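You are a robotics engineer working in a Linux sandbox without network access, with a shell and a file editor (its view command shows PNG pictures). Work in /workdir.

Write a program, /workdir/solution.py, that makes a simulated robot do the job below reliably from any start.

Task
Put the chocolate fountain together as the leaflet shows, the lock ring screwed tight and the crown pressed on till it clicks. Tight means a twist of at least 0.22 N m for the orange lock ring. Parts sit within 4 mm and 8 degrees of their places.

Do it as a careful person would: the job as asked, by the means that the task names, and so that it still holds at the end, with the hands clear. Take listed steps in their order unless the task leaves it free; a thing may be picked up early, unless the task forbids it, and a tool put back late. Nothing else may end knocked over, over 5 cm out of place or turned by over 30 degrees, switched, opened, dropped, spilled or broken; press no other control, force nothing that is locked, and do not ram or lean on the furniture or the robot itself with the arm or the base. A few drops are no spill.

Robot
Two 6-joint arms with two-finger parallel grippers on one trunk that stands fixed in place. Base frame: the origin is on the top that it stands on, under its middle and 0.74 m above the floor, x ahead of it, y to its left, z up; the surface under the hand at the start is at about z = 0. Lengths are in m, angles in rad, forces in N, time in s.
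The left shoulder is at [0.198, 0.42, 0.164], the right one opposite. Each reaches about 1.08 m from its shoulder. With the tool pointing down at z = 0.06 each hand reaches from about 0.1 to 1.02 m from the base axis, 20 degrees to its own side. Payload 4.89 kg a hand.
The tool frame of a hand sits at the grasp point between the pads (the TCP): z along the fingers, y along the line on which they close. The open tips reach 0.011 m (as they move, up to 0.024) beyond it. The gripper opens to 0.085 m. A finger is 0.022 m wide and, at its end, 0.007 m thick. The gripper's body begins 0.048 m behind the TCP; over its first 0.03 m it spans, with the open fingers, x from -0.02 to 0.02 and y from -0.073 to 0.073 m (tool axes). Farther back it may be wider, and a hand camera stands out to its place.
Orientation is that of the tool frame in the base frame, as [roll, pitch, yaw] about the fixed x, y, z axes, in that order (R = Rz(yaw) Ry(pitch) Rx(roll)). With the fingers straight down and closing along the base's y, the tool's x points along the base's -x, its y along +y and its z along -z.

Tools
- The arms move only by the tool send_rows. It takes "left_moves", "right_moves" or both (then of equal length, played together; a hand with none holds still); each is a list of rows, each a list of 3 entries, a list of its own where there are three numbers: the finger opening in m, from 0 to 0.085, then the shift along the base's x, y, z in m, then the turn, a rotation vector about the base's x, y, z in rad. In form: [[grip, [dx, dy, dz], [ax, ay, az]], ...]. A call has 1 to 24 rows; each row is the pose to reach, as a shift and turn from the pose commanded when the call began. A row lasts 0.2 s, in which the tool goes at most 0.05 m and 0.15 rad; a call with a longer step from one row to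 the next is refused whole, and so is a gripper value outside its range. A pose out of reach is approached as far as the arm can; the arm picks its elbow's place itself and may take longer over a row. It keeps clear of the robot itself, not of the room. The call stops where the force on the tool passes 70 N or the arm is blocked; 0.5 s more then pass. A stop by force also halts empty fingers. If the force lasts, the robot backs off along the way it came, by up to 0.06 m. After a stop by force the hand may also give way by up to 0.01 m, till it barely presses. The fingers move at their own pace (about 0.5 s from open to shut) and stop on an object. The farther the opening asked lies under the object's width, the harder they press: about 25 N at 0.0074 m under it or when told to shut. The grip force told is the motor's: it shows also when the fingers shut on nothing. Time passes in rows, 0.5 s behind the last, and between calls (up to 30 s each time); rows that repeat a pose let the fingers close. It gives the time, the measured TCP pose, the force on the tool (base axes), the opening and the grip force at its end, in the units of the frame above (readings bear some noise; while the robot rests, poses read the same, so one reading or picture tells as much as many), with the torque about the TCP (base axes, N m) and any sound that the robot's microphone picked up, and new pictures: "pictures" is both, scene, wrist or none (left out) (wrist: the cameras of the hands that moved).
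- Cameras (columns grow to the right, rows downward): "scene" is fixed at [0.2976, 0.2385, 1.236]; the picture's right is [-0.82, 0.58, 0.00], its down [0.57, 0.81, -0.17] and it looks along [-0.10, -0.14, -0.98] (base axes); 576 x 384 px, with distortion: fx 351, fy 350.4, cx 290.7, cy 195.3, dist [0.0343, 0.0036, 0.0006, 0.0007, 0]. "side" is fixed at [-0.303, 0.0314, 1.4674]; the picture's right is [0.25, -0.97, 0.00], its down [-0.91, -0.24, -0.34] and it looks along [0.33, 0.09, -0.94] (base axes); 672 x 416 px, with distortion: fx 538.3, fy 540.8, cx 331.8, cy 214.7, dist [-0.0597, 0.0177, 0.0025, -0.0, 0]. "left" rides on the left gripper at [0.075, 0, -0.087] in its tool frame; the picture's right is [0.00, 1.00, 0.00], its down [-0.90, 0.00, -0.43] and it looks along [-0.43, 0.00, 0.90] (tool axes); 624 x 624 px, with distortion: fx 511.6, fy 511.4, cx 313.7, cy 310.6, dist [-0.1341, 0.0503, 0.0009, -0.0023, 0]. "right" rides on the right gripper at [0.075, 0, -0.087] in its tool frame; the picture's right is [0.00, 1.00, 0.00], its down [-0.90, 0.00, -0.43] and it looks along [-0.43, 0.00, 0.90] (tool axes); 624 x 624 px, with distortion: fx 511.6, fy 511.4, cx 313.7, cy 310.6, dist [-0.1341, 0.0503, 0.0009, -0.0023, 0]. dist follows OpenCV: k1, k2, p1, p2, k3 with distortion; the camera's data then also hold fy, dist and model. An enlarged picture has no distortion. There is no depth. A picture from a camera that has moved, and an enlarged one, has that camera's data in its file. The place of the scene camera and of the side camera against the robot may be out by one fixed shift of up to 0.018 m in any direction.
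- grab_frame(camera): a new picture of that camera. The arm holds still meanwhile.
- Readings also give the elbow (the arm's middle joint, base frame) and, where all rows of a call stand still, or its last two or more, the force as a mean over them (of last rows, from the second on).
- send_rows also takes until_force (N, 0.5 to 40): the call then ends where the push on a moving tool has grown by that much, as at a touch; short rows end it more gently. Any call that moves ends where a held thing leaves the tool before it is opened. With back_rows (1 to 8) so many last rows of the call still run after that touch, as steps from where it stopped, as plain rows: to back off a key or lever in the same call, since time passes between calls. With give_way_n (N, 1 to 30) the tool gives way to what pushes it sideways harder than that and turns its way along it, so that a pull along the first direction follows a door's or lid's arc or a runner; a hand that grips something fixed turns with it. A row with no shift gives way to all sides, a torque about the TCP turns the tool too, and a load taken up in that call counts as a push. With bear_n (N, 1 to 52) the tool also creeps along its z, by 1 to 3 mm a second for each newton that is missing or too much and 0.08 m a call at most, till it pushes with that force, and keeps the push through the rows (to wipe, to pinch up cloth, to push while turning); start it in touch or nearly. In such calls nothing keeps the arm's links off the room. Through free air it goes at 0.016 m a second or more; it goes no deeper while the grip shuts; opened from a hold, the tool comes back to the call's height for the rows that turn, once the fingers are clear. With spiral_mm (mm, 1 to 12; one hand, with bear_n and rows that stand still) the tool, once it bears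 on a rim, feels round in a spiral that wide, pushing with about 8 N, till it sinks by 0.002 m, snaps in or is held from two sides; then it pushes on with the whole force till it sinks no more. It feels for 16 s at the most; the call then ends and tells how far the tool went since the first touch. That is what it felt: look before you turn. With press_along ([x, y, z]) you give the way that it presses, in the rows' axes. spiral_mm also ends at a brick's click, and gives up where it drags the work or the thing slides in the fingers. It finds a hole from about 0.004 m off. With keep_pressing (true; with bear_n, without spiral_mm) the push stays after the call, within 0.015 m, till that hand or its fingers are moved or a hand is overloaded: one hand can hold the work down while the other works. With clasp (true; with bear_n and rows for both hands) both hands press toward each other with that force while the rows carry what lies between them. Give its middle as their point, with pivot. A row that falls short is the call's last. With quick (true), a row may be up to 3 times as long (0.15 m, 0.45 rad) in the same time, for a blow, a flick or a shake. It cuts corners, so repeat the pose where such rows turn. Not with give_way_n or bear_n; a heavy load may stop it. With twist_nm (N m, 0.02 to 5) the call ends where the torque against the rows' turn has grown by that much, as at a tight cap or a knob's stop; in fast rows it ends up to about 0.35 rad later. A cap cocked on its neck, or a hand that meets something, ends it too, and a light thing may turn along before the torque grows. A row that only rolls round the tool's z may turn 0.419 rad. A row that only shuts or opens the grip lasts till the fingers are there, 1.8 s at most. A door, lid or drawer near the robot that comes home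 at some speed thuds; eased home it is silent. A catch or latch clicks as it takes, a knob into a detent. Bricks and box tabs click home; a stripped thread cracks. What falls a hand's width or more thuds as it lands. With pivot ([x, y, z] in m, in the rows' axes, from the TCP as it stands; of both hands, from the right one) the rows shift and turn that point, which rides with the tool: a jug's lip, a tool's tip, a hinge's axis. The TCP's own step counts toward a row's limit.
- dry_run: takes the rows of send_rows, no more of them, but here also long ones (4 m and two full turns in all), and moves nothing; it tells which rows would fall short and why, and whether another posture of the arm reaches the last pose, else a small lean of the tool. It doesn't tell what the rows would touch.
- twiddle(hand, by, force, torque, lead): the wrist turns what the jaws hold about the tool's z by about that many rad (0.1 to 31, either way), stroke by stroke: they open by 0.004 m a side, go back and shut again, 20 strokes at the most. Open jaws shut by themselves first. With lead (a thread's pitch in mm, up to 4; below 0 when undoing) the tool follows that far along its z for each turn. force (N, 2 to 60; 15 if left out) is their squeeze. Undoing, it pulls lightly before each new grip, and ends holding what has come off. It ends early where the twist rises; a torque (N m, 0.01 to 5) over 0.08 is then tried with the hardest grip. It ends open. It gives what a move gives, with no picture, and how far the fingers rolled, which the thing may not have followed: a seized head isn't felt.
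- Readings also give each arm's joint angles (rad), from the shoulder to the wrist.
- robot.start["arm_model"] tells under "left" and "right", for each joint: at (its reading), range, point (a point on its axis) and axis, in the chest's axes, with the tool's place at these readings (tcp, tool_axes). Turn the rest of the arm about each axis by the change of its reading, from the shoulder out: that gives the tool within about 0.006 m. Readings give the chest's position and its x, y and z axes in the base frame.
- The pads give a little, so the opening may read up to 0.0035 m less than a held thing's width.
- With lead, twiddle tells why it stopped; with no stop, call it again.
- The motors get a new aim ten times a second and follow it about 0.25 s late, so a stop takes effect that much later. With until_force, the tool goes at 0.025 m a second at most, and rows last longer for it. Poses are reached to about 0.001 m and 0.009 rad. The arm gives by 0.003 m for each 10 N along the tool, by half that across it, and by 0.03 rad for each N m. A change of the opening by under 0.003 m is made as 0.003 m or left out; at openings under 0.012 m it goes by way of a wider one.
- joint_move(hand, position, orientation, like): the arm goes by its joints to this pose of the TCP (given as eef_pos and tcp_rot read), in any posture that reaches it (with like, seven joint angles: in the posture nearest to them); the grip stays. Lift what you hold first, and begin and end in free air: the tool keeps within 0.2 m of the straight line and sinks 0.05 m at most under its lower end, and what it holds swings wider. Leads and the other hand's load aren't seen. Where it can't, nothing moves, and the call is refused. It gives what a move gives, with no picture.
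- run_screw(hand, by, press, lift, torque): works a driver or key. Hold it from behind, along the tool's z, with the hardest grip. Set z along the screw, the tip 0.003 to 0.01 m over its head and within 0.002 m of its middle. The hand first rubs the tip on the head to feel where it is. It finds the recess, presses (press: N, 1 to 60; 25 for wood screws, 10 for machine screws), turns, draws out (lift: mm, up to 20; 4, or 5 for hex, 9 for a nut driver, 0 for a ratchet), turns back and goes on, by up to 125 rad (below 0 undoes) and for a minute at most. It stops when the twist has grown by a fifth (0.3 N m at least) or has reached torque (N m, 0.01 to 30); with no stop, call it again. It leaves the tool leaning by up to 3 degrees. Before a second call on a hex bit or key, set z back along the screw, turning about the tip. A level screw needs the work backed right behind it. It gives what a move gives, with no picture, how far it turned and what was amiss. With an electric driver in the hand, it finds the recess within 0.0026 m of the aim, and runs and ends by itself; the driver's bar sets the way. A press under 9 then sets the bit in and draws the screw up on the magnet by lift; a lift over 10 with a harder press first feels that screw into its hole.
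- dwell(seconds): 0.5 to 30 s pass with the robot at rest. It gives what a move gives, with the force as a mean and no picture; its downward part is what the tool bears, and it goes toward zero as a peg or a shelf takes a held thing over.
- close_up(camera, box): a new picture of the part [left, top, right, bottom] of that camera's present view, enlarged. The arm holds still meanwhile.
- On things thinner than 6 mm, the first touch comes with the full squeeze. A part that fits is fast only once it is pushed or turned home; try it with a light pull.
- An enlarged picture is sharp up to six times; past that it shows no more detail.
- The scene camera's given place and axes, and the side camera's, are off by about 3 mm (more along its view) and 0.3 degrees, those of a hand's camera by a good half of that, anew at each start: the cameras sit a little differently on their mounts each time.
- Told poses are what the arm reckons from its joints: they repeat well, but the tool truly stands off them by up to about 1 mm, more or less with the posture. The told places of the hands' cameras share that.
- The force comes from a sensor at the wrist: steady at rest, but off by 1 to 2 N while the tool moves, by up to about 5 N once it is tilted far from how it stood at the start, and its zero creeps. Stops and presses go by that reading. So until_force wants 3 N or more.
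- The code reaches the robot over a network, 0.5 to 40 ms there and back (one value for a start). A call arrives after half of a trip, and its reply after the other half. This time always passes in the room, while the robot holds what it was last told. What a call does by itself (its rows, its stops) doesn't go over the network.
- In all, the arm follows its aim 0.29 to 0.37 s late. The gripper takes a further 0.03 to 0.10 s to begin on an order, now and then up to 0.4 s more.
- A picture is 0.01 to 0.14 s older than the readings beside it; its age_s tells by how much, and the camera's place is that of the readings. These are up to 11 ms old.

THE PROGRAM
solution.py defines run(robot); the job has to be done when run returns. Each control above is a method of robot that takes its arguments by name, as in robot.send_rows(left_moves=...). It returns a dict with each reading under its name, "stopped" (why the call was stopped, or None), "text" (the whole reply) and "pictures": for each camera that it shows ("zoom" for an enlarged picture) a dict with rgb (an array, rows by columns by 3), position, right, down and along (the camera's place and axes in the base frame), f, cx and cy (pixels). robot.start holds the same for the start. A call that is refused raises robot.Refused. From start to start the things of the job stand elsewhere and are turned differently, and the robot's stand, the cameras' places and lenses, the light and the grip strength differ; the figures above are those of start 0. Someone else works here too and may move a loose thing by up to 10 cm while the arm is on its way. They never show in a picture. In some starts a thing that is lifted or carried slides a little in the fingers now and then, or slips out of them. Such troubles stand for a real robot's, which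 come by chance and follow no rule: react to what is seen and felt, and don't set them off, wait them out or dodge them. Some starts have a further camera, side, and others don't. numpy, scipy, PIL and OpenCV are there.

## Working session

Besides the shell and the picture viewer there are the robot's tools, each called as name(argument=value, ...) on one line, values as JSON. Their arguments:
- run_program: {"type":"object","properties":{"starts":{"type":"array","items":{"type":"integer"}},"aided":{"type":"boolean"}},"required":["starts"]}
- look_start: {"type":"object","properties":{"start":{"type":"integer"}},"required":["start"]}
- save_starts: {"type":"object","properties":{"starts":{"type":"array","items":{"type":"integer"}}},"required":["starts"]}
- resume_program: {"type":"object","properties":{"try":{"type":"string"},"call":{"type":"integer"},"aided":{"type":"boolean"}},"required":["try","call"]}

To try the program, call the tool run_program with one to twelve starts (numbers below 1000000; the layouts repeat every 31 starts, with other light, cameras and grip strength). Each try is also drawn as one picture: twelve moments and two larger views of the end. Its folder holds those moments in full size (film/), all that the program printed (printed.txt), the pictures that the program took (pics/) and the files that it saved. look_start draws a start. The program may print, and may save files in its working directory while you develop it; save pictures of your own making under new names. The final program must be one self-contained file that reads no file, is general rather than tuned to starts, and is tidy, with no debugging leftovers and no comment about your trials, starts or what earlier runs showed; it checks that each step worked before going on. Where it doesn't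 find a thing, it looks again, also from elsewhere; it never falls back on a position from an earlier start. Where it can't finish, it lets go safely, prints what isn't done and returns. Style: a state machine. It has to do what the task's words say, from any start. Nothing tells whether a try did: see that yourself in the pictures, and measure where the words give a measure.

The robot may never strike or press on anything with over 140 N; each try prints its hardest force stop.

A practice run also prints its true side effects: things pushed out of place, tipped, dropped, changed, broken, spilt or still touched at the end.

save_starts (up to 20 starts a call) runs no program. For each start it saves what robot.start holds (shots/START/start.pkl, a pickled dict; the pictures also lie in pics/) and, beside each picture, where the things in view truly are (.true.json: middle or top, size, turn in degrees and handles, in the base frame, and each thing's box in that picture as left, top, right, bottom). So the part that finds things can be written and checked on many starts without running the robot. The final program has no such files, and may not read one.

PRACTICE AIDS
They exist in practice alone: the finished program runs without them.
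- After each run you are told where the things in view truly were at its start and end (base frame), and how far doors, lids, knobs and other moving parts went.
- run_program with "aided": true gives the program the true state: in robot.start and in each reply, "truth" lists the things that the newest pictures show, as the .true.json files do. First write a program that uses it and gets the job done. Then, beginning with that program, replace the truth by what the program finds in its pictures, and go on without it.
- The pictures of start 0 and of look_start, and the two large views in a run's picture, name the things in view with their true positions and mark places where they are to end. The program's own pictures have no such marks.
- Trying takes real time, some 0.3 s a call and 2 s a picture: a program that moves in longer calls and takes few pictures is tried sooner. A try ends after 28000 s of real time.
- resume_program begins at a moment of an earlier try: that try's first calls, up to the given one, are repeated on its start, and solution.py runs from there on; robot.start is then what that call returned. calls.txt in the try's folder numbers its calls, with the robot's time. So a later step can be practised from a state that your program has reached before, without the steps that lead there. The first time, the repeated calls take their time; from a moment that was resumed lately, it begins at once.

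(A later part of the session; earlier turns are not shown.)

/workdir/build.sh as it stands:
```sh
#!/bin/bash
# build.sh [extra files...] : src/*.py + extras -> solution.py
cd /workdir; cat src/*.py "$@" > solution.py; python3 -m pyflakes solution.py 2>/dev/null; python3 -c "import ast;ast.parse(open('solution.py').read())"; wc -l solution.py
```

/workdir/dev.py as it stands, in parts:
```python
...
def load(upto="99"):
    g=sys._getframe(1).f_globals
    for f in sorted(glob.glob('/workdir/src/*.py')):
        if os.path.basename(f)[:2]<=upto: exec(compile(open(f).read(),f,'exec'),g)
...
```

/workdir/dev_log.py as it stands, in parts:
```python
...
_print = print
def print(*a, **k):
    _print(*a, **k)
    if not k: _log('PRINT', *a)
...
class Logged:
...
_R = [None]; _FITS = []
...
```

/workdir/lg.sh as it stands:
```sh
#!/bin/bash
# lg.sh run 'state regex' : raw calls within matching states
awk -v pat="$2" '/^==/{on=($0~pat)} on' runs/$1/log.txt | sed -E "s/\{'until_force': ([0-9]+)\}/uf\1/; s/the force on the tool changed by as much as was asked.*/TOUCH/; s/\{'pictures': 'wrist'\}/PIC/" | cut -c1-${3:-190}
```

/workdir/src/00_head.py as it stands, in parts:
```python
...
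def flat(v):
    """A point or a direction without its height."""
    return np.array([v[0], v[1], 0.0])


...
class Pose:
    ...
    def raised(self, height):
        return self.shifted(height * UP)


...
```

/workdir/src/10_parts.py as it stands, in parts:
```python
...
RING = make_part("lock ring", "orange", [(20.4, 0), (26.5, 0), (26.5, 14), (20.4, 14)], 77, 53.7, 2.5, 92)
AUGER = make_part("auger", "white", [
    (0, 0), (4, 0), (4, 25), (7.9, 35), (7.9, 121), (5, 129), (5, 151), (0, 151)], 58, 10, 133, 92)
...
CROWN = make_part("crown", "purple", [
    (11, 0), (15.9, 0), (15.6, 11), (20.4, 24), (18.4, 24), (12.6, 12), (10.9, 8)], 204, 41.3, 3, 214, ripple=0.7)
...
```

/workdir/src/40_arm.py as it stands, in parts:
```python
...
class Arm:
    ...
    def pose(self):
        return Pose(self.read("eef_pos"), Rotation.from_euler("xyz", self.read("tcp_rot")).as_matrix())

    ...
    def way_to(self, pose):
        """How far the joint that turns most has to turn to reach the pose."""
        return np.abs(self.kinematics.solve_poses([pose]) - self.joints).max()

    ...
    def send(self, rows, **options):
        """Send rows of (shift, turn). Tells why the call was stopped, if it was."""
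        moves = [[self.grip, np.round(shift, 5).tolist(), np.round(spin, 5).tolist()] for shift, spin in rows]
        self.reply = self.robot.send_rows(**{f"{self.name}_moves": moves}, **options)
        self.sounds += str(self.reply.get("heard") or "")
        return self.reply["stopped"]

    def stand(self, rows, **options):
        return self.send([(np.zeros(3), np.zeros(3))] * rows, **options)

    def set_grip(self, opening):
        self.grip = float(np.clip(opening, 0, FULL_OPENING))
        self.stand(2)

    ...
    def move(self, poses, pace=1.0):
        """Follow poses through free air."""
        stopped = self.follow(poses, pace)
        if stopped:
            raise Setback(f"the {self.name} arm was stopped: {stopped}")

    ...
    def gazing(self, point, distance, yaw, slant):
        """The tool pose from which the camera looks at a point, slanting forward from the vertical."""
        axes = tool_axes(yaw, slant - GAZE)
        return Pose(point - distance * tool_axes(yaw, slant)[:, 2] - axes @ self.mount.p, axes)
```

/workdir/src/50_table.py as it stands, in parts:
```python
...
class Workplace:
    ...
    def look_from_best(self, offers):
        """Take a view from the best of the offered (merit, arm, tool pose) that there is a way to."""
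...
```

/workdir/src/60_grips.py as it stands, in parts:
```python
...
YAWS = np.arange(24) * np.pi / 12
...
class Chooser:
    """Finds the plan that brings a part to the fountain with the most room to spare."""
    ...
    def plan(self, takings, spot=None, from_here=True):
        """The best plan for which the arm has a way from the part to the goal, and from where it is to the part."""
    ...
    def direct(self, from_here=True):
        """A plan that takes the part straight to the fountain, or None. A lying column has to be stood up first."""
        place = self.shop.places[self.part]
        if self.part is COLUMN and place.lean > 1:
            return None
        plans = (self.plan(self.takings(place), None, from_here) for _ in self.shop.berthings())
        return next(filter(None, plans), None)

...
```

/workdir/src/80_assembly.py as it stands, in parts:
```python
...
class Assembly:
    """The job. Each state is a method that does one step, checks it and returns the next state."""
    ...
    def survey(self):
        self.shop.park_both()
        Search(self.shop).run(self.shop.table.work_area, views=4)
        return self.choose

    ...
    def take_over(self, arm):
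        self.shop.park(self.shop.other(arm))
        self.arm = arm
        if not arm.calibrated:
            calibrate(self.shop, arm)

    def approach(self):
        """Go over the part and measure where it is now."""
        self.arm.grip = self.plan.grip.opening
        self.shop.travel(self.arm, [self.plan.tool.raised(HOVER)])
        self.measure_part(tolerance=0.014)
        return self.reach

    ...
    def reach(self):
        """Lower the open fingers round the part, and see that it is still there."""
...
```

```bash
cd /workdir; grep -c "!!" runs/022*/printed.txt | tr '\n' ' '; ./lg.sh 022_start166 'crown' 230 | head -50; for r in runs/022*; do grep -B1 -A0 "left the tool" $r/log.txt | grep " t=" | grep "left the" | cut -c1-100; done
```

```text
runs/022_start124/printed.txt:0 runs/022_start135/printed.txt:0 runs/022_start140/printed.txt:0 runs/022_start141/printed.txt:0 runs/022_start151/printed.txt:0 runs/022_start154/printed.txt:0 runs/022_start163/printed.txt:0 runs/022_start166/printed.txt:0 runs/022_start171/printed.txt:0 runs/022_start172/printed.txt:0 runs/022_start185/printed.txt:0 runs/022_start26/printed.txt:0 == approach crown t=483.0 call=170 cpu=54 left tilt -9 gap 0.012 at [0.126 0.157 0.027] spot None
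  171 t=486.3  l13 [65,[-206.8,-368.4,3.5]]  -> [274.7,184.4,411.6] [3.136,-0.115,2.759] F[0.9,0.6,0.4] M[-0.07,0.14,0.0] w0.0657 g0.0  
  172 t=489.5  l13 [65,[-148.4,-27.4,-299.9]]  -> [126.8,157.8,111.6] [-3.138,-0.156,2.355] F[0.5,0.7,0.9] M[-0.1,0.07,0.0] w0.0657 g0.0  
  173 t=490.4  l1 [65,[0.0,0.0,0.0]] PIC -> [127.0,157.8,111.7] [-3.138,-0.154,2.356] F[0.4,0.3,0.6] M[-0.05,0.06,-0.01] w0.0657 g0.1  
   fit#56 locate_resting crown e=0.76 c=0.90 d=0.24 p=[121.3 158.9  -0. ] moved=[-2.6 -0.5 -0. ] lean=0.0 true_err [ 0.3 -0.1 -0. ] tilt 0
== reach crown t=490.4 call=173 cpu=54 
  174 t=492.1  l5 [65,[-3.3,-1.3,-53.0]]  -> [123.6,156.2,58.9] [-3.138,-0.154,2.356] F[0.4,0.5,0.9] M[-0.06,0.03,0.01] w0.0657 g0.0  
  175 t=494.6  l9 [65,[0.1,0.3,-32.2]] uf5 -> [123.7,156.6,26.1] [3.141,-0.16,2.356] F[0.0,0.7,0.6] M[-0.09,0.02,0.0] w0.0657 g0.0  
  176 t=495.4  l1 [65,[0.0,0.0,0.0]] PIC -> [123.7,156.5,26.1] [3.141,-0.16,2.356] F[0.1,0.8,0.7] M[-0.12,0.03,0.0] w0.0657 g0.0  
   fit#57 locate_resting crown e=0.90 c=0.83 d=0.39 p=[121.5 158.6  -0. ] moved=[ 0.3 -0.3  0. ] lean=0.0 true_err [ 0.5 -0.4 -0. ] tilt 0
== grasp crown t=495.4 call=176 cpu=55 
  177 t=497.5  l2 [0,[0.0,0.0,0.0]]  -> [123.7,156.5,26.3] [3.141,-0.16,2.356] F[0.3,1.1,0.7] M[-0.15,0.04,-0.01] w0.0409 g31.3  
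  178 t=499.5  l7 [0,[0.0,0.0,35.0]]  -> [123.5,156.1,61.4] [3.141,-0.16,2.356] F[0.4,0.3,0.1] M[-0.01,0.07,-0.03] w0.0409 g32.3  
  179 t=501.2  l5 [0,[0.2,0.4,49.9]]  -> [123.6,156.9,111.6] [3.141,-0.158,2.356] F[0.2,0.4,0.3] M[-0.05,0.04,-0.03] w0.0081 g3.8 stopped in row 5 (left hand): the held thing left the tool; the commanded pose is now the measured o
PRINT crown: the left arm was stopped: stopped in row 5 (left hand): the held thing left the tool; the commanded pose is now the measured one
== recover crown t=501.2 call=179 cpu=55 
  180 t=502.6  l2 [65,[0.0,0.0,0.0]]  -> [123.5,156.9,111.7] [3.141,-0.158,2.356] F[0.4,0.4,0.4] M[-0.06,0.06,-0.03] w0.0657 g0.0  
  181 t=504.7  l7 [65,[0.0,0.0,85.0]]  -> [123.5,156.8,196.7] [3.141,-0.158,2.356] F[0.3,0.0,0.2] M[0.02,0.04,-0.03] w0.0657 g0.1  
== search crown t=504.7 call=181 cpu=55 
  182 t=508.9  l15 [65,[32.1,3.3,259.3]]  -> [155.4,160.4,455.4] [3.14,-0.218,3.14] F[-0.3,0.2,1.1] M[-0.05,-0.07,-0.02] w0.0657 g0.1  
  183 t=509.8  l1 [65,[0.0,0.0,0.0]] PIC -> [155.4,160.4,455.4] [3.14,-0.218,3.138] F[-0.3,0.0,0.9] M[-0.03,-0.06,-0.03] w0.0657 g0.1  
  184 t=512.9  l11 [65,[-32.3,-48.7,-216.9]]  -> [123.4,111.6,239.1] [-3.14,0.225,-3.14] F[-0.5,-0.9,0.4] M[0.16,-0.05,0.05] w0.0657 g0.0  
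  185 t=513.8  l1 [65,[0.0,0.0,0.0]] PIC -> [123.5,111.6,239.1] [-3.138,0.225,-3.141] F[-0.5,-1.2,0.3] M[0.19,-0.06,0.06] w0.0657 g0.1  
   fit#58 locate_resting crown e=0.39 c=0.43 d=0.40 p=[165.8 109.4  -0. ] moved=[-5.6 -2.2 -0. ] lean=0.0 true_err [-10.2   1.4  -0. ] tilt 180
  186 t=518.4  r16 [58,[55.7,267.0,50.6]]  -> [490.4,-391.0,458.8] [-3.055,-0.061,-2.48] F[-1.0,-0.4,-0.4] M[0.05,-0.14,0.01] w0.058 g0.1  
  187 t=522.3  r16 [58,[-127.8,259.9,1.7]]  -> [362.0,-131.0,460.8] [-3.141,-0.22,-0.782] F[-0.2,-0.6,-0.5] M[0.09,-0.03,0.01] w0.058 g0.1  
  188 t=523.1  r1 [58,[0.0,0.0,0.0]] PIC -> [362.1,-131.2,460.9] [-3.141,-0.218,-0.784] F[0.2,-0.3,-0.6] M[0.05,0.02,0.0] w0.058 g0.1  
  189 t=524.3  l1 [65,[13.3,-15.8,-0.6]]  -> [136.3,95.9,238.3] [-3.141,0.234,-3.142] F[-0.2,-0.4,-0.1] M[0.09,-0.01,0.01] w0.0657 g0.1  
  190 t=525.1  l1 [65,[0.0,0.0,0.0]] PIC -> [136.2,96.1,238.1] [-3.141,0.234,-3.142] F[-0.3,-0.2,-0.2] M[0.06,-0.03,0.01] w0.0657 g0.1  
   fit#59 locate_resting crown e=0.38 c=0.25 d=0.40 p=[181.9 109.   -0. ] moved=[-3.1 13.4 -0. ] lean=0.0 true_err [ 5.9  1.  -0. ] tilt 180
  191 t=528.1  r8 [58,[-35.6,216.1,-9.8]]  -> [327.0,85.1,451.2] [3.14,0.124,-0.785] F[-1.5,-0.8,-0.1] M[0.12,-0.23,-0.01] w0.058 g0.0  
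  192 t=528.9  r1 [58,[0.0,0.0,0.0]] PIC -> [327.2,84.9,451.3] [3.14,0.125,-0.786] F[-1.4,-0.6,-0.3] M[0.09,-0.21,0.0] w0.058 g0.2  
  193 t=533.5  r16 [58,[33.9,202.7,9.2]]  -> [360.7,287.7,459.7] [-3.141,-0.218,0.787] F[-0.7,0.1,-0.1] M[0.02,-0.12,-0.01] w0.058 g0.0  
  194 t=534.3  r1 [58,[0.0,0.0,0.0]] PIC -> [360.9,287.6,460.1] [-3.141,-0.218,0.785] F[-1.2,0.2,-0.6] M[0.0,-0.18,-0.03] w0.058 g0.1  
  195 t=535.9  l3 [65,[1.5,21.3,0.4]]  -> [138.3,117.0,238.7] [-3.14,0.234,-3.142] F[-0.6,-1.1,0.1] M[0.19,-0.08,0.04] w0.0657 g0.0  
  196 t=536.7  l1 [65,[0.0,0.0,0.0]] PIC -> [138.3,116.9,238.7] [-3.141,0.234,-3.142] F[-0.7,-1.0,0.2] M[0.18,-0.09,0.03] w0.0657 g0.0  
   fit#60 locate_resting crown e=0.26 c=0.16 d=0.46 p=[178.1 112.4   0. ] moved=[-7.8 -4.9  0. ] lean=0.0 true_err [2.1 4.4 0. ] tilt 180
  197 t=540.1  r11 [58,[-153.7,-291.6,-9.0]]  -> [206.7,-4.3,451.8] [-3.136,0.131,0.003] F[-1.4,0.5,0.2] M[-0.07,-0.18,0.02] w0.058 g0.0  
  198 t=541.0  r1 [58,[0.0,0.0,0.0]] PIC -> [206.9,-4.1,451.7] [-3.138,0.131,0.005] F[-1.5,0.5,-0.1] M[-0.08,-0.19,0.03] w0.058 g0.0  
  199 t=544.2  r9 [58,[119.6,89.0,-0.6]]  -> [326.9,85.5,450.9] [-3.141,0.133,-0.789] F[-1.7,0.0,0.3] M[0.0,-0.25,-0.02] w0.058 g0.1  
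  200 t=545.1  r1 [58,[0.0,0.0,0.0]] PIC -> [326.8,85.3,451.0] [-3.141,0.133,-0.787] F[-1.8,0.0,0.5] M[0.01,-0.26,-0.02] w0.058 g0.0  
  201 t=546.7  r1 [58,[-0.3,-0.4,0.1]]  -> [326.7,85.3,450.9] [3.138,0.125,-0.787] F[-1.5,-0.1,0.1] M[0.03,-0.2,-0.01] w0.058 g0.2  
  202 t=547.6  r1 [58,[0.0,0.0,0.0]] PIC -> [326.8,85.4,450.9] [3.138,0.125,-0.787] F[-1.5,0.0,0.0] M[0.01,-0.21,0.0] w0.058 g0.1  
  203 t=549.3  r1 [58,[-0.3,-0.5,0.2]]  -> [326.1,84.2,451.0] [-3.142,0.132,-0.787] F[-1.0,-0.2,0.0] M[0.04,-0.15,-0.01] w0.058 g0.0  
  204 t=550.1  r1 [58,[0.0,0.0,0.0]] PIC -> [326.0,84.2,451.1] [-3.142,0.132,-0.787] F[-1.3,-0.4,0.0] M[0.07,-0.19,-0.01] w0.058 g0.0  
  205 t=551.6  r1 [58,[0.5,0.7,0.0]]  -> [326.3,85.2,450.8] [-3.142,0.132,-0.787] F[-1.4,0.3,0.0] M[-0.05,-0.23,0.0] w0.058 g0.0  
  206 t=552.5  r1 [58,[0.0,0.0,0.0]] PIC -> [326.4,85.1,450.9] [-3.142,0.132,-0.787] F[-1.3,-0.1,0.0] M[0.02,-0.2,-0.01] w0.058 g0.1  
  207 t=554.1  r1 [58,[0.1,-0.2,0.2]]  -> [326.3,85.1,450.9] [-3.142,0.132,-0.787] F[-1.6,0.2,0.3] M[-0.04,-0.26,0.0] w0.058 g0.0  
  208 t=554.9  r1 [58,[0.0,0.0,0.0]] PIC -> [326.3,85.1,450.9] [-3.142,0.132,-0.787] F[-1.7,0.2,0.0] M[-0.03,-0.26,-0.01] w0.058 g0.1  
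   places {'base': [350, -13, 0]} leaflet (array([0.52, 0.09, 0.  ]), array([ 0.99, -0.1 ])) bounds [[-1.0, -0.88], [0.79, 0.7]]
  105 t=319.9  l16 [0,[-117.2,396.8,143.9]]  -> [516.5,-158.4,401.2] [3.14,0.157,2.995] F[-0.4,-0.3,
  129 t=379.5  r5 [0,[0.1,-0.5,50.5]]  -> [507.7,-377.3,111.7] [3.138,-0.754,1.518] F[-0.3,0.1,1.3] 
  125 t=360.2  l7 [0,[0.0,0.0,35.0]]  -> [475.6,-198.3,80.1] [3.14,-0.156,-2.875] F[0.6,-0.1,0.2] M[
  179 t=501.2  l5 [0,[0.2,0.4,49.9]]  -> [123.6,156.9,111.6] [3.141,-0.158,2.356] F[0.2,0.4,0.3] M[-
  141 t=414.4  r7 [0,[0.0,0.0,35.0]]  -> [232.8,-499.8,74.1] [-3.136,-0.312,-3.141] F[-0.8,-0.5,-0.4
  28 t=94.2  l5 [0,[0.3,0.6,49.8]]  -> [297.2,385.7,115.5] [3.14,-0.159,-2.88] F[0.6,-0.4,-0.5] M[0.
  27 t=93.4  l7 [0,[0.0,0.0,35.0]]  -> [308.0,451.7,65.6] [-3.142,-0.155,-2.095] F[-0.1,-1.1,0.0] M[
  100 t=312.7  l9 [0,[-152.9,-28.1,143.5]]  -> [404.1,209.0,370.8] [3.138,0.162,2.964] F[1.0,0.4,0.6
```

```bash
cd /workdir; ./lg.sh 022_start141 '(grasp|carry|recover|search|approach) column' 200 | cut -c1-200 | head -32; ./lg.sh 022_start185 '(grasp|carry|recover|search|inspect) column' 200 | head -24
```

```text
== approach column t=300.6 call=96 cpu=48 left tilt 9 gap 0.012 at [ 0.509 -0.25   0.137] spot None
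  97 t=306.5  l15 [48,[207.2,-393.5,-76.2]]  -> [509.4,-251.0,221.9] [3.136,0.159,2.88] F[0.0,-0.7,-0.1] M[0.11,0.0,0.02] w0.0476 g0.0  
  98 t=307.3  l1 [48,[0.0,0.0,0.0]] PIC -> [509.3,-251.2,221.6] [3.136,0.159,2.88] F[-0.3,-0.2,-0.3] M[0.04,-0.04,0.02] w0.0476 g0.0  
   fit#30 locate_resting column e=0.83 c=0.46 d=0.36 p=[ 513.8 -251.    -0. ] moved=[ 1.4 -0.2 -0. ] lean=0.0 true_err [-0.2 -0.1 -0. ] tilt 0
== grasp column t=312.5 call=101 cpu=48 
  102 t=313.9  l2 [0,[0.0,0.0,0.0]]  -> [509.9,-249.7,137.6] [3.138,0.159,2.873] F[-0.1,0.3,-0.5] M[0.03,-0.02,0.01] w0.0238 g23.3  
  103 t=316.0  l7 [0,[0.0,0.0,35.0]]  -> [510.2,-249.7,172.7] [3.14,0.159,2.873] F[0.0,-0.2,-2.2] M[0.06,-0.01,-0.01] w0.0238 g23.1  
  104 t=317.6  l5 [0,[-0.3,0.0,49.9]]  -> [509.9,-249.3,222.6] [3.14,0.159,2.873] F[-0.1,-0.4,-2.3] M[0.06,-0.04,-0.01] w0.0238 g22.8  
== carry column t=317.6 call=104 cpu=48 
  105 t=319.9  l16 [0,[-117.2,396.8,143.9]]  -> [516.5,-158.4,401.2] [3.14,0.157,2.995] F[-0.4,-0.3,-0.4] M[0.05,-0.06,0.0] w0.0 g18.4 stopped in row 7 (left hand): the held thing left the tool; the c
PRINT column: the left arm was stopped: stopped in row 7 (left hand): the held thing left the tool; the commanded pose is now the measured one
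== recover column t=319.9 call=105 cpu=48 
  106 t=321.3  l2 [48,[0.0,0.0,0.0]]  -> [516.3,-158.6,400.9] [3.14,0.157,2.995] F[-0.1,-0.1,-0.8] M[0.02,-0.03,0.0] w0.0476 g0.1  
== search column t=321.3 call=106 cpu=48 
  107 t=325.5  r15 [85,[-157.8,307.9,40.6]]  -> [326.0,-244.6,449.0] [-3.138,0.126,-2.354] F[-0.6,-0.9,-0.5] M[0.14,-0.09,0.02] w0.085 g0.2  
  108 t=326.3  r1 [85,[0.0,0.0,0.0]] PIC -> [326.2,-244.7,449.0] [-3.14,0.126,-2.356] F[-0.5,-0.9,-0.4] M[0.13,-0.05,0.03] w0.085 g0.2  
  109 t=331.2  r12 [85,[137.4,-140.3,-200.1]]  -> [462.8,-385.1,249.4] [3.14,0.232,-2.618] F[-0.4,-0.8,1.0] M[0.09,0.0,0.04] w0.085 g0.0  
  110 t=332.1  r1 [85,[0.0,0.0,0.0]] PIC -> [462.7,-385.0,249.4] [3.14,0.232,-2.618] F[-0.4,-1.0,0.8] M[0.12,-0.02,0.06] w0.085 g0.0  
   fit#32 locate_resting column e=0.67 c=0.78 d=0.42 p=[ 511.4 -296.8   25.3] moved=[ 1.7 -0.5 -0. ] lean=95.4 true_err [-1.3  0.6 -0.4] tilt 95
   places {'small tier': [163, -125, 0], 'large tier': [301, -70, 0], 'medium tier': [383, -277, 0], 'base': [377, 143, 0], 'crown': [355, 548, 0], 'column': [511, -297, 25]} leaflet (array([0.57, 0.1
== approach column t=363.2 call=121 cpu=54 right tilt 52 gap 0.012 at [ 0.507 -0.376  0.026] spot [0.5 0.  0. ]
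  122 t=368.6  r22 [60,[129.1,-513.2,-282.8]]  -> [506.8,-376.6,110.9] [3.138,-0.757,1.52] F[-0.6,-0.1,2.1] M[-0.25,-0.03,-0.04] w0.0601 g0.0  
  123 t=369.4  r1 [60,[0.0,0.0,0.0]] PIC -> [506.7,-376.5,111.0] [3.138,-0.756,1.52] F[-0.7,0.0,2.3] M[-0.27,-0.04,-0.05] w0.0601 g0.1  
   fit#37 locate_resting column e=0.63 c=0.86 d=0.27 p=[ 511.7 -297.2   25.6] moved=[ 0.3 -0.4  0.3] lean=95.4 true_err [-1.1  0.2 -0.1] tilt 95
== grasp column t=374.5 call=126 cpu=54 
  127 t=376.0  r2 [0,[0.0,0.0,0.0]]  -> [507.6,-376.9,26.8] [-3.142,-0.757,1.518] F[0.3,1.0,1.5] M[-0.28,0.07,0.05] w0.0351 g22.9  
  128 t=378.1  r7 [0,[0.0,0.0,35.0]]  -> [507.5,-376.4,61.3] [-3.142,-0.757,1.518] F[-0.7,0.7,0.1] M[-0.31,-0.04,-0.07] w0.0351 g22.5  
  129 t=379.5  r5 [0,[0.1,-0.5,50.5]]  -> [507.7,-377.3,111.7] [3.138,-0.754,1.518] F[-0.3,0.1,1.3] M[-0.18,-0.01,-0.03] w0.0 g19.0 stopped in row 5 (right hand): the held thing left the tool; the com
PRINT column: the right arm was stopped: stopped in row 5 (right hand): the held thing left the tool; the commanded pose is now the measured one
== recover column t=379.5 call=129 cpu=54 
  130 t=381.0  r2 [60,[0.0,0.0,0.0]]  -> [507.7,-377.3,111.7] [3.138,-0.754,1.518] F[-0.3,0.3,0.9] M[-0.17,-0.01,-0.04] w0.0601 g0.1  
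  131 t=383.0  r7 [60,[0.0,0.0,85.0]]  -> [507.3,-377.5,196.5] [3.138,-0.754,1.518] F[0.3,0.2,0.9] M[-0.16,0.05,0.04] w0.0601 g0.0  
== grasp column t=304.8 call=96 cpu=47 
  97 t=306.5  l2 [0,[0.0,0.0,0.0]]  -> [508.3,231.6,137.4] [3.14,0.152,3.136] F[0.9,0.6,1.7] M[-0.04,0.15,0.0] w0.024 g42.2  
  98 t=308.6  l7 [0,[0.0,0.0,35.0]]  -> [508.3,231.7,171.7] [3.141,0.152,3.136] F[0.6,0.1,-1.2] M[-0.03,0.07,0.0] w0.024 g42.1  
  99 t=310.3  l5 [0,[0.0,-0.1,50.7]]  -> [508.2,231.6,222.5] [3.141,0.152,3.136] F[0.6,0.6,-0.9] M[-0.09,0.1,-0.02] w0.024 g41.7  
== carry column t=310.3 call=99 cpu=47 
  100 t=312.7  l9 [0,[-152.9,-28.1,143.5]]  -> [404.1,209.0,370.8] [3.138,0.162,2.964] F[1.0,0.4,0.6] M[-0.05,0.14,-0.01] w0.0 g31.6 stopped in row 8 (left hand): the held thing left the tool; the com
PRINT column: the left arm was stopped: stopped in row 8 (left hand): the held thing left the tool; the commanded pose is now the measured one
== recover column t=312.7 call=100 cpu=47 
  101 t=314.2  l2 [48,[0.0,0.0,0.0]]  -> [404.2,209.0,370.9] [3.138,0.161,2.964] F[1.0,0.6,0.7] M[-0.07,0.14,0.0] w0.0472 g0.2  
== inspect column t=314.2 call=101 cpu=47 
  102 t=316.6  l8 [48,[-142.1,-2.1,-62.1]]  -> [262.0,207.0,309.1] [3.14,0.583,3.14] F[1.1,1.8,3.3] M[-0.24,0.38,-0.14] w0.0472 g0.1  
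  103 t=317.5  l1 [48,[0.0,0.0,0.0]] PIC -> [261.9,207.0,309.0] [3.14,0.581,3.14] F[1.2,1.8,3.2] M[-0.23,0.37,-0.12] w0.0472 g0.1  
   fit#30 match_fountain fountain e=0.52 c=0.59 d=0.31 p=[340.6 207.2   0.3] moved=[-0.3 -0.2  0.3] lean=0.0 true_err [-0.4 -0.8  0.3] tilt 0
   fit#31 match_fountain fountain e=0.80 c=0.63 d=0.30 p=[340.6 207.1   0.3] moved=[-0.4 -0.3  0.3] lean=0.0 true_err [-0.4 -0.9  0.3] tilt 0
   fit#32 measure_fitted column e=0.23 c=0.25 d=0.90 p=[340.7 207.1  75.1] moved=[-0.3 -0.2  3.1] lean=0.3 true_err [-152.3 -115.5  127.1] tilt 95
  104 t=323.1  l18 [48,[78.6,79.2,-0.2]]  -> [341.2,286.2,308.6] [3.135,0.579,1.566] F[-0.4,-1.5,1.3] M[0.25,-0.09,0.0] w0.0472 g0.1  
  105 t=324.0  l1 [48,[0.0,0.0,0.0]] PIC -> [341.2,286.3,308.5] [3.136,0.579,1.567] F[-0.4,-1.4,1.4] M[0.26,-0.1,0.0] w0.0472 g0.0  
   fit#33 match_fountain fountain e=0.25 c=0.56 d=0.38 p=[343.3 209.    0.1] moved=[2.6 1.9 0.1] lean=0.0 true_err [2.3 1.  0.1] tilt 0
   fit#34 match_fountain fountain e=0.78 c=0.66 d=0.30 p=[341.1 207.6   0.2] moved=[0.5 0.5 0.2] lean=0.0 true_err [ 0.1 -0.4  0.2] tilt 0
   fit#35 measure_fitted column e=0.21 c=0.33 d=0.94 p=[341.2 207.6  72.4] moved=[0.5 0.5 0.4] lean=0.1 true_err [-151.8 -115.3  124.4] tilt 95
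  106 t=329.4  l17 [48,[-18.4,-40.1,-5.0]]  -> [322.1,246.3,303.5] [-3.138,-0.353,-3.133] F[0.0,-0.7,-1.6] M[0.1,0.06,-0.02] w0.0472 g0.1  
  107 t=333.5  l17 [48,[19.4,-117.8,5.3]]  -> [342.3,127.7,309.1] [-3.14,0.581,-1.574] F[1.7,0.9,-1.6] M[0.03,0.21,0.17] w0.0472 g0.0  
  108 t=334.4  l1 [48,[0.0,0.0,0.0]] PIC -> [342.0,127.9,308.8] [-3.14,0.583,-1.574] F[1.8,0.7,-1.7] M[0.08,0.21,0.17] w0.0472 g0.0  
   fit#36 match_fountain fountain e=0.24 c=0.87 d=0.37 p=[342.5 204.8   0.1] moved=[ 1.4 -2.8  0.1] lean=0.0 true_err [ 1.5 -3.2  0.1] tilt 0
```

```bash
cd /workdir
python - <<'E'
import pickle
A=pickle.load(open('/workdir/allT.pkl','rb'));print(A[0]['drying block']);print(A[0]['white auger']);print(A[0]['orange lock ring'])
E
cat > dev_drop.py <<'E'

def run(robot):
    """take parts and let them fall; print how they lie"""
    R = _R[0] = Logged(robot); job = Assembly(R); shop = job.shop
    rng = np.random.default_rng(int(robot.start['pictures']['left']['rgb'].sum()))
    job.survey()
    for part in (AUGER, RING, CROWN):
        try:
            job.part = part; job.plan = Chooser(shop, part).direct(); job.take_over(job.plan.arm); job.approach(); job.reach()
            arm = job.arm; p0 = shop.places.pop(part).p; arm.set_grip(0); h = rng.uniform(0.03, 0.15); side = rng.normal(size=2) * h * 0.05
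            arm.move([arm.pose.raised(h)], 0.5)
            arm.grip = job.plan.grip.opening; arm.send([(np.array([*(side * k / 3), 0.02 * k]), np.zeros(3)) for k in (1, 2, 3)])
            arm.move([arm.pose.raised(0.2 - h)]); arm.stand(4)
            shop.look_from_best([(-arm.way_to(t), arm, t) for t in [arm.gazing(flat(p0), 0.45, y, 0.2) for y in YAWS] if np.isfinite(arm.way_to(t))])
            t = R.truth.get(part.name); _print(part.name, f'h={h:.2f}', t and (np.round((np.array(t['centre']) - flat(p0)) * 1000), t['tilt']), 'call', R.n)
        except Setback as e: _print(part.name, e)
E
./build.sh dev_log.py dev_drop.py
```

```text
{'name': 'drying block', 'centre': [0.415, 0.044, 0.015], 'size': [0.13, 0.06, 0.03], 'yaw': -92.0, 'tilt': 0, 'foot_top_z': [0.0, 0.03]}
{'name': 'white auger', 'centre': [0.413, 0.008, 0.082], 'size': [0.016, 0.016, 0.151], 'yaw': -92.0, 'tilt': 0, 'foot_top_z': [0.006, 0.157]}
{'name': 'orange lock ring', 'centre': [0.087, 0.572, 0.007], 'size': [0.054, 0.054, 0.014], 'yaw': 134.0, 'tilt': 0, 'foot_top_z': [0.0, 0.014], 'box': [-6, -7, 54, 77]}
2051 solution.py
```

run_program(starts=[1,2,3,4,5,6], aided=true)

```text
start 1: the program ran to its end; ended at 201 s after 79 calls; force stops 0; side effects: none; picture: runs/023_start1/film.png
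truly, at the start (base frame, m): fountain base middle [0.238, 0.095, 0.046], turned 60.0 degrees; fountain basin middle [0.344, 0.343, 0.016], turned 153.0 degrees; white auger middle [0.479, -0.062, 0.082], turned -86.0 degrees; fountain column middle [0.259, -0.238, 0.071], turned 139.0 degrees; large tier middle [0.213, -0.122, 0.018], turned -91.0 degrees; medium tier middle [0.365, -0.346, 0.017], turned 174.0 degrees; small tier middle [0.062, -0.275, 0.015], turned -16.0 degrees; orange lock ring middle [0.198, 0.55, 0.007], turned 44.0 degrees; purple crown middle [0.078, 0.235, 0.012], turned 20.0 degrees; milk pan middle [0.63, -0.46, 0.049], turned -90.0 degrees; leaflet middle [0.643, 0.143, 0.133], turned -95.0 degrees; drying block middle [0.476, -0.026, 0.015], turned -86.0 degrees
truly, at the end (base frame, m): fountain base middle [0.238, 0.095, 0.046], turned 60.0 degrees; fountain basin middle [0.344, 0.343, 0.016], turned 153.0 degrees; white auger middle [0.481, -0.059, 0.082], turned -58.0 degrees; fountain column middle [0.259, -0.238, 0.071], turned 139.0 degrees; large tier middle [0.213, -0.122, 0.018], turned -91.0 degrees; medium tier middle [0.365, -0.346, 0.017], turned 174.0 degrees; small tier middle [0.062, -0.275, 0.015], turned -16.0 degrees; orange lock ring middle [0.204, 0.528, 0.007], turned 36.0 degrees; purple crown middle [0.077, 0.236, 0.012], turned 10.0 degrees
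auger h=0.12 (array([ 0.,  3., 82.]), 4) call 43
lock ring h=0.13 (array([  7., -22.,   7.]), 0) call 66
crown h=0.09 (array([-1.,  1., 12.]), 0) call 79

start 2: the program ran to its end; ended at 167 s after 67 calls; force stops 0; side effects: none; picture: runs/023_start2/film.png
truly, at the start (base frame, m): fountain base middle [0.283, 0.055, 0.046], turned -95.0 degrees; fountain basin middle [0.053, 0.217, 0.016], turned 127.0 degrees; white auger middle [0.388, -0.153, 0.082], turned -98.0 degrees; fountain column middle [0.399, 0.235, 0.071], turned 121.0 degrees; large tier middle [0.233, -0.141, 0.018], turned -94.0 degrees; medium tier middle [0.458, -0.318, 0.017], turned -31.0 degrees; small tier middle [0.253, -0.344, 0.015], turned 18.0 degrees; orange lock ring middle [0.327, 0.351, 0.007], turned -168.0 degrees; purple crown middle [0.389, 0.549, 0.012], turned 147.0 degrees; milk pan middle [0.63, -0.46, 0.049], turned -90.0 degrees; leaflet middle [0.588, 0.14, 0.133], turned -79.0 degrees; drying block middle [0.393, -0.118, 0.015], turned -98.0 degrees
truly, at the end (base frame, m): fountain base middle [0.283, 0.055, 0.046], turned -95.0 degrees; fountain basin middle [0.053, 0.217, 0.016], turned 127.0 degrees; white auger middle [0.391, -0.155, 0.082], turned -84.0 degrees; fountain column middle [0.399, 0.235, 0.071], turned 121.0 degrees; large tier middle [0.233, -0.141, 0.018], turned -94.0 degrees; medium tier middle [0.458, -0.318, 0.017], turned -31.0 degrees; small tier middle [0.253, -0.344, 0.015], turned 18.0 degrees; orange lock ring middle [0.327, 0.352, 0.007], turned -170.0 degrees; purple crown middle [0.388, 0.549, 0.012], turned 156.0 degrees
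auger h=0.05 (array([ 2., -1., 82.]), 3) call 32
lock ring h=0.15 (array([-1.,  1.,  7.]), 0) call 55
crown h=0.11 (array([-1., -0., 12.]), 0) call 67

start 3: the program ran to its end; ended at 149 s after 59 calls; force stops 0; side effects: none; picture: runs/023_start3/film.png
truly, at the start (base frame, m): fountain base middle [0.314, -0.042, 0.046], turned -52.0 degrees; fountain basin middle [0.111, 0.209, 0.016], turned 57.0 degrees; white auger middle [0.439, -0.349, 0.082], turned -95.0 degrees; fountain column middle [0.11, -0.187, 0.071], turned 61.0 degrees; large tier middle [0.303, -0.285, 0.018], turned -170.0 degrees; medium tier middle [0.409, -0.497, 0.017], turned 110.0 degrees; small tier middle [0.224, -0.477, 0.015], turned -60.0 degrees; orange lock ring middle [0.415, 0.243, 0.007], turned -85.0 degrees; purple crown middle [0.465, -0.069, 0.012], turned 6.0 degrees; milk pan middle [0.68, -0.61, 0.049], turned -90.0 degrees; leaflet middle [0.665, -0.021, 0.133], turned -82.0 degrees; drying block middle [0.443, -0.314, 0.015], turned -95.0 degrees
truly, at the end (base frame, m): fountain base middle [0.314, -0.042, 0.046], turned -52.0 degrees; fountain basin middle [0.111, 0.209, 0.016], turned 57.0 degrees; white auger middle [0.436, -0.348, 0.082], turned -111.0 degrees; fountain column middle [0.11, -0.187, 0.071], turned 61.0 degrees; large tier middle [0.303, -0.285, 0.018], turned -170.0 degrees; medium tier middle [0.409, -0.497, 0.017], turned 110.0 degrees; small tier middle [0.224, -0.477, 0.015], turned -60.0 degrees; orange lock ring middle [0.416, 0.241, 0.007], turned -87.0 degrees; purple crown middle [0.479, -0.058, 0.012], turned 13.0 degrees; leaflet middle [0.665, -0.021, 0.133], turned -82.0 degrees; drying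 block middle [0.443, -0.314, 0.015], turned -95.0 degrees
auger the left arm fell short of its aim
lock ring h=0.03 (array([ 1., -2.,  7.]), 0) call 46
crown h=0.09 (array([13., 11., 12.]), 0) call 59

start 4: the program ran to its end; ended at 185 s after 73 calls; force stops 0; side effects: none; picture: runs/023_start4/film.png
truly, at the start (base frame, m): fountain base middle [0.284, 0.05, 0.046], turned -56.0 degrees; fountain basin middle [0.288, 0.27, 0.016], turned -174.0 degrees; white auger middle [0.414, -0.244, 0.082], turned -83.0 degrees; fountain column middle [0.463, -0.337, 0.071], turned 141.0 degrees; large tier middle [0.273, -0.225, 0.018], turned 101.0 degrees; medium tier middle [0.362, -0.46, 0.017], turned 128.0 degrees; small tier middle [0.06, -0.205, 0.015], turned 125.0 degrees; orange lock ring middle [0.074, 0.2, 0.007], turned 36.0 degrees; purple crown middle [0.489, 0.231, 0.012], turned 29.0 degrees; leaflet middle [0.587, -0.066, 0.133], turned -83.0 degrees; milk pan middle [0.63, -0.56, 0.049], turned -90.0 degrees; drying block middle [0.41, -0.209, 0.015], turned -83.0 degrees
truly, at the end (base frame, m): fountain base middle [0.284, 0.05, 0.046], turned -56.0 degrees; fountain basin middle [0.288, 0.27, 0.016], turned -174.0 degrees; white auger middle [0.417, -0.24, 0.081], turned -98.0 degrees; fountain column middle [0.463, -0.337, 0.071], turned 141.0 degrees; large tier middle [0.273, -0.225, 0.018], turned 101.0 degrees; medium tier middle [0.362, -0.46, 0.017], turned 128.0 degrees; small tier middle [0.06, -0.205, 0.015], turned 125.0 degrees; orange lock ring middle [0.074, 0.2, 0.007], turned 41.0 degrees; purple crown middle [0.489, 0.231, 0.012], turned 29.0 degrees; leaflet middle [0.613, -0.047,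 0.133], turned -85.0 degrees
auger h=0.14 (array([ 3.,  4., 81.]), 5) call 36
lock ring h=0.15 (array([-0., -1.,  7.]), 0) call 59
crown h=0.08 (array([-0., -0., 12.]), 0) call 73

start 5: the program ran to its end; ended at 136 s after 58 calls; force stops 0; side effects: none; picture: runs/023_start5/film.png
truly, at the start (base frame, m): fountain base middle [0.203, -0.004, 0.046], turned -69.0 degrees; fountain basin middle [0.125, 0.221, 0.016], turned -20.0 degrees; white auger middle [0.448, -0.246, 0.082], turned -98.0 degrees; fountain column middle [0.435, -0.005, 0.071], turned 178.0 degrees; large tier middle [0.28, -0.188, 0.018], turned 1.0 degrees; medium tier middle [0.41, -0.369, 0.017], turned 136.0 degrees; small tier middle [0.228, -0.404, 0.015], turned -175.0 degrees; orange lock ring middle [0.446, 0.278, 0.007], turned -11.0 degrees; purple crown middle [0.438, 0.074, 0.012], turned 86.0 degrees; milk pan middle [0.63, -0.56, 0.049], turned -90.0 degrees; leaflet middle [0.638, -0.086, 0.133], turned -88.0 degrees; drying block middle [0.453, -0.21, 0.015], turned -98.0 degrees
truly, at the end (base frame, m): fountain base middle [0.203, -0.004, 0.046], turned -69.0 degrees; fountain basin middle [0.125, 0.221, 0.016], turned -20.0 degrees; white auger middle [0.448, -0.246, 0.082], turned -89.0 degrees; fountain column middle [0.435, -0.005, 0.071], turned 178.0 degrees; large tier middle [0.28, -0.188, 0.018], turned 1.0 degrees; medium tier middle [0.41, -0.369, 0.017], turned 136.0 degrees; small tier middle [0.228, -0.404, 0.015], turned -175.0 degrees; orange lock ring middle [0.445, 0.278, 0.007], turned -9.0 degrees; purple crown middle [0.444, 0.079, 0.012], turned 95.0 degrees; leaflet middle [0.638, -0.086, 0.133], turned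 -88.0 degrees; drying block middle [0.453, -0.21, 0.015], turned -98.0 degrees
auger h=0.04 (array([-0.,  0., 82.]), 0) call 34
lock ring h=0.04 (array([-1., -1.,  7.]), 0) call 46
crown h=0.07 (array([ 6.,  4., 12.]), 0) call 58

start 6: the program ran to its end; ended at 176 s after 70 calls; force stops 0; side effects: none; picture: runs/023_start6/film.png
truly, at the start (base frame, m): fountain base middle [0.355, 0.194, 0.046], turned -103.0 degrees; fountain basin middle [0.355, 0.503, 0.016], turned -137.0 degrees; white auger middle [0.465, -0.087, 0.082], turned -106.0 degrees; fountain column middle [0.49, -0.196, 0.071], turned -129.0 degrees; large tier middle [0.252, -0.013, 0.018], turned -62.0 degrees; medium tier middle [0.368, -0.231, 0.017], turned 168.0 degrees; small tier middle [0.126, -0.228, 0.015], turned -8.0 degrees; orange lock ring middle [0.129, 0.248, 0.007], turned 166.0 degrees; purple crown middle [0.491, 0.339, 0.012], turned -6.0 degrees; leaflet middle [0.657, 0.029, 0.133], turned -96.0 degrees; drying block middle [0.475, -0.052, 0.015], turned -106.0 degrees; milk pan middle [0.68, -0.41, 0.049], turned -90.0 degrees
truly, at the end (base frame, m): fountain base middle [0.355, 0.194, 0.046], turned -103.0 degrees; fountain basin middle [0.355, 0.503, 0.016], turned -137.0 degrees; white auger middle [0.469, -0.086, 0.082], turned -103.0 degrees; fountain column middle [0.49, -0.196, 0.071], turned -129.0 degrees; large tier middle [0.252, -0.013, 0.018], turned -62.0 degrees; medium tier middle [0.368, -0.231, 0.017], turned 168.0 degrees; small tier middle [0.126, -0.228, 0.015], turned -8.0 degrees; orange lock ring middle [0.128, 0.248, 0.007], turned 162.0 degrees; purple crown middle [0.49, 0.339, 0.012], turned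 4.0 degrees; leaflet middle [0.657, 0.029, 0.133], turned -96.0 degrees
auger h=0.12 (array([ 3.,  3., 82.]), 3) call 34
lock ring h=0.10 (array([-1., -0.,  7.]), 0) call 58
crown h=0.11 (array([ 0.,  0., 12.]), 0) call 70
```

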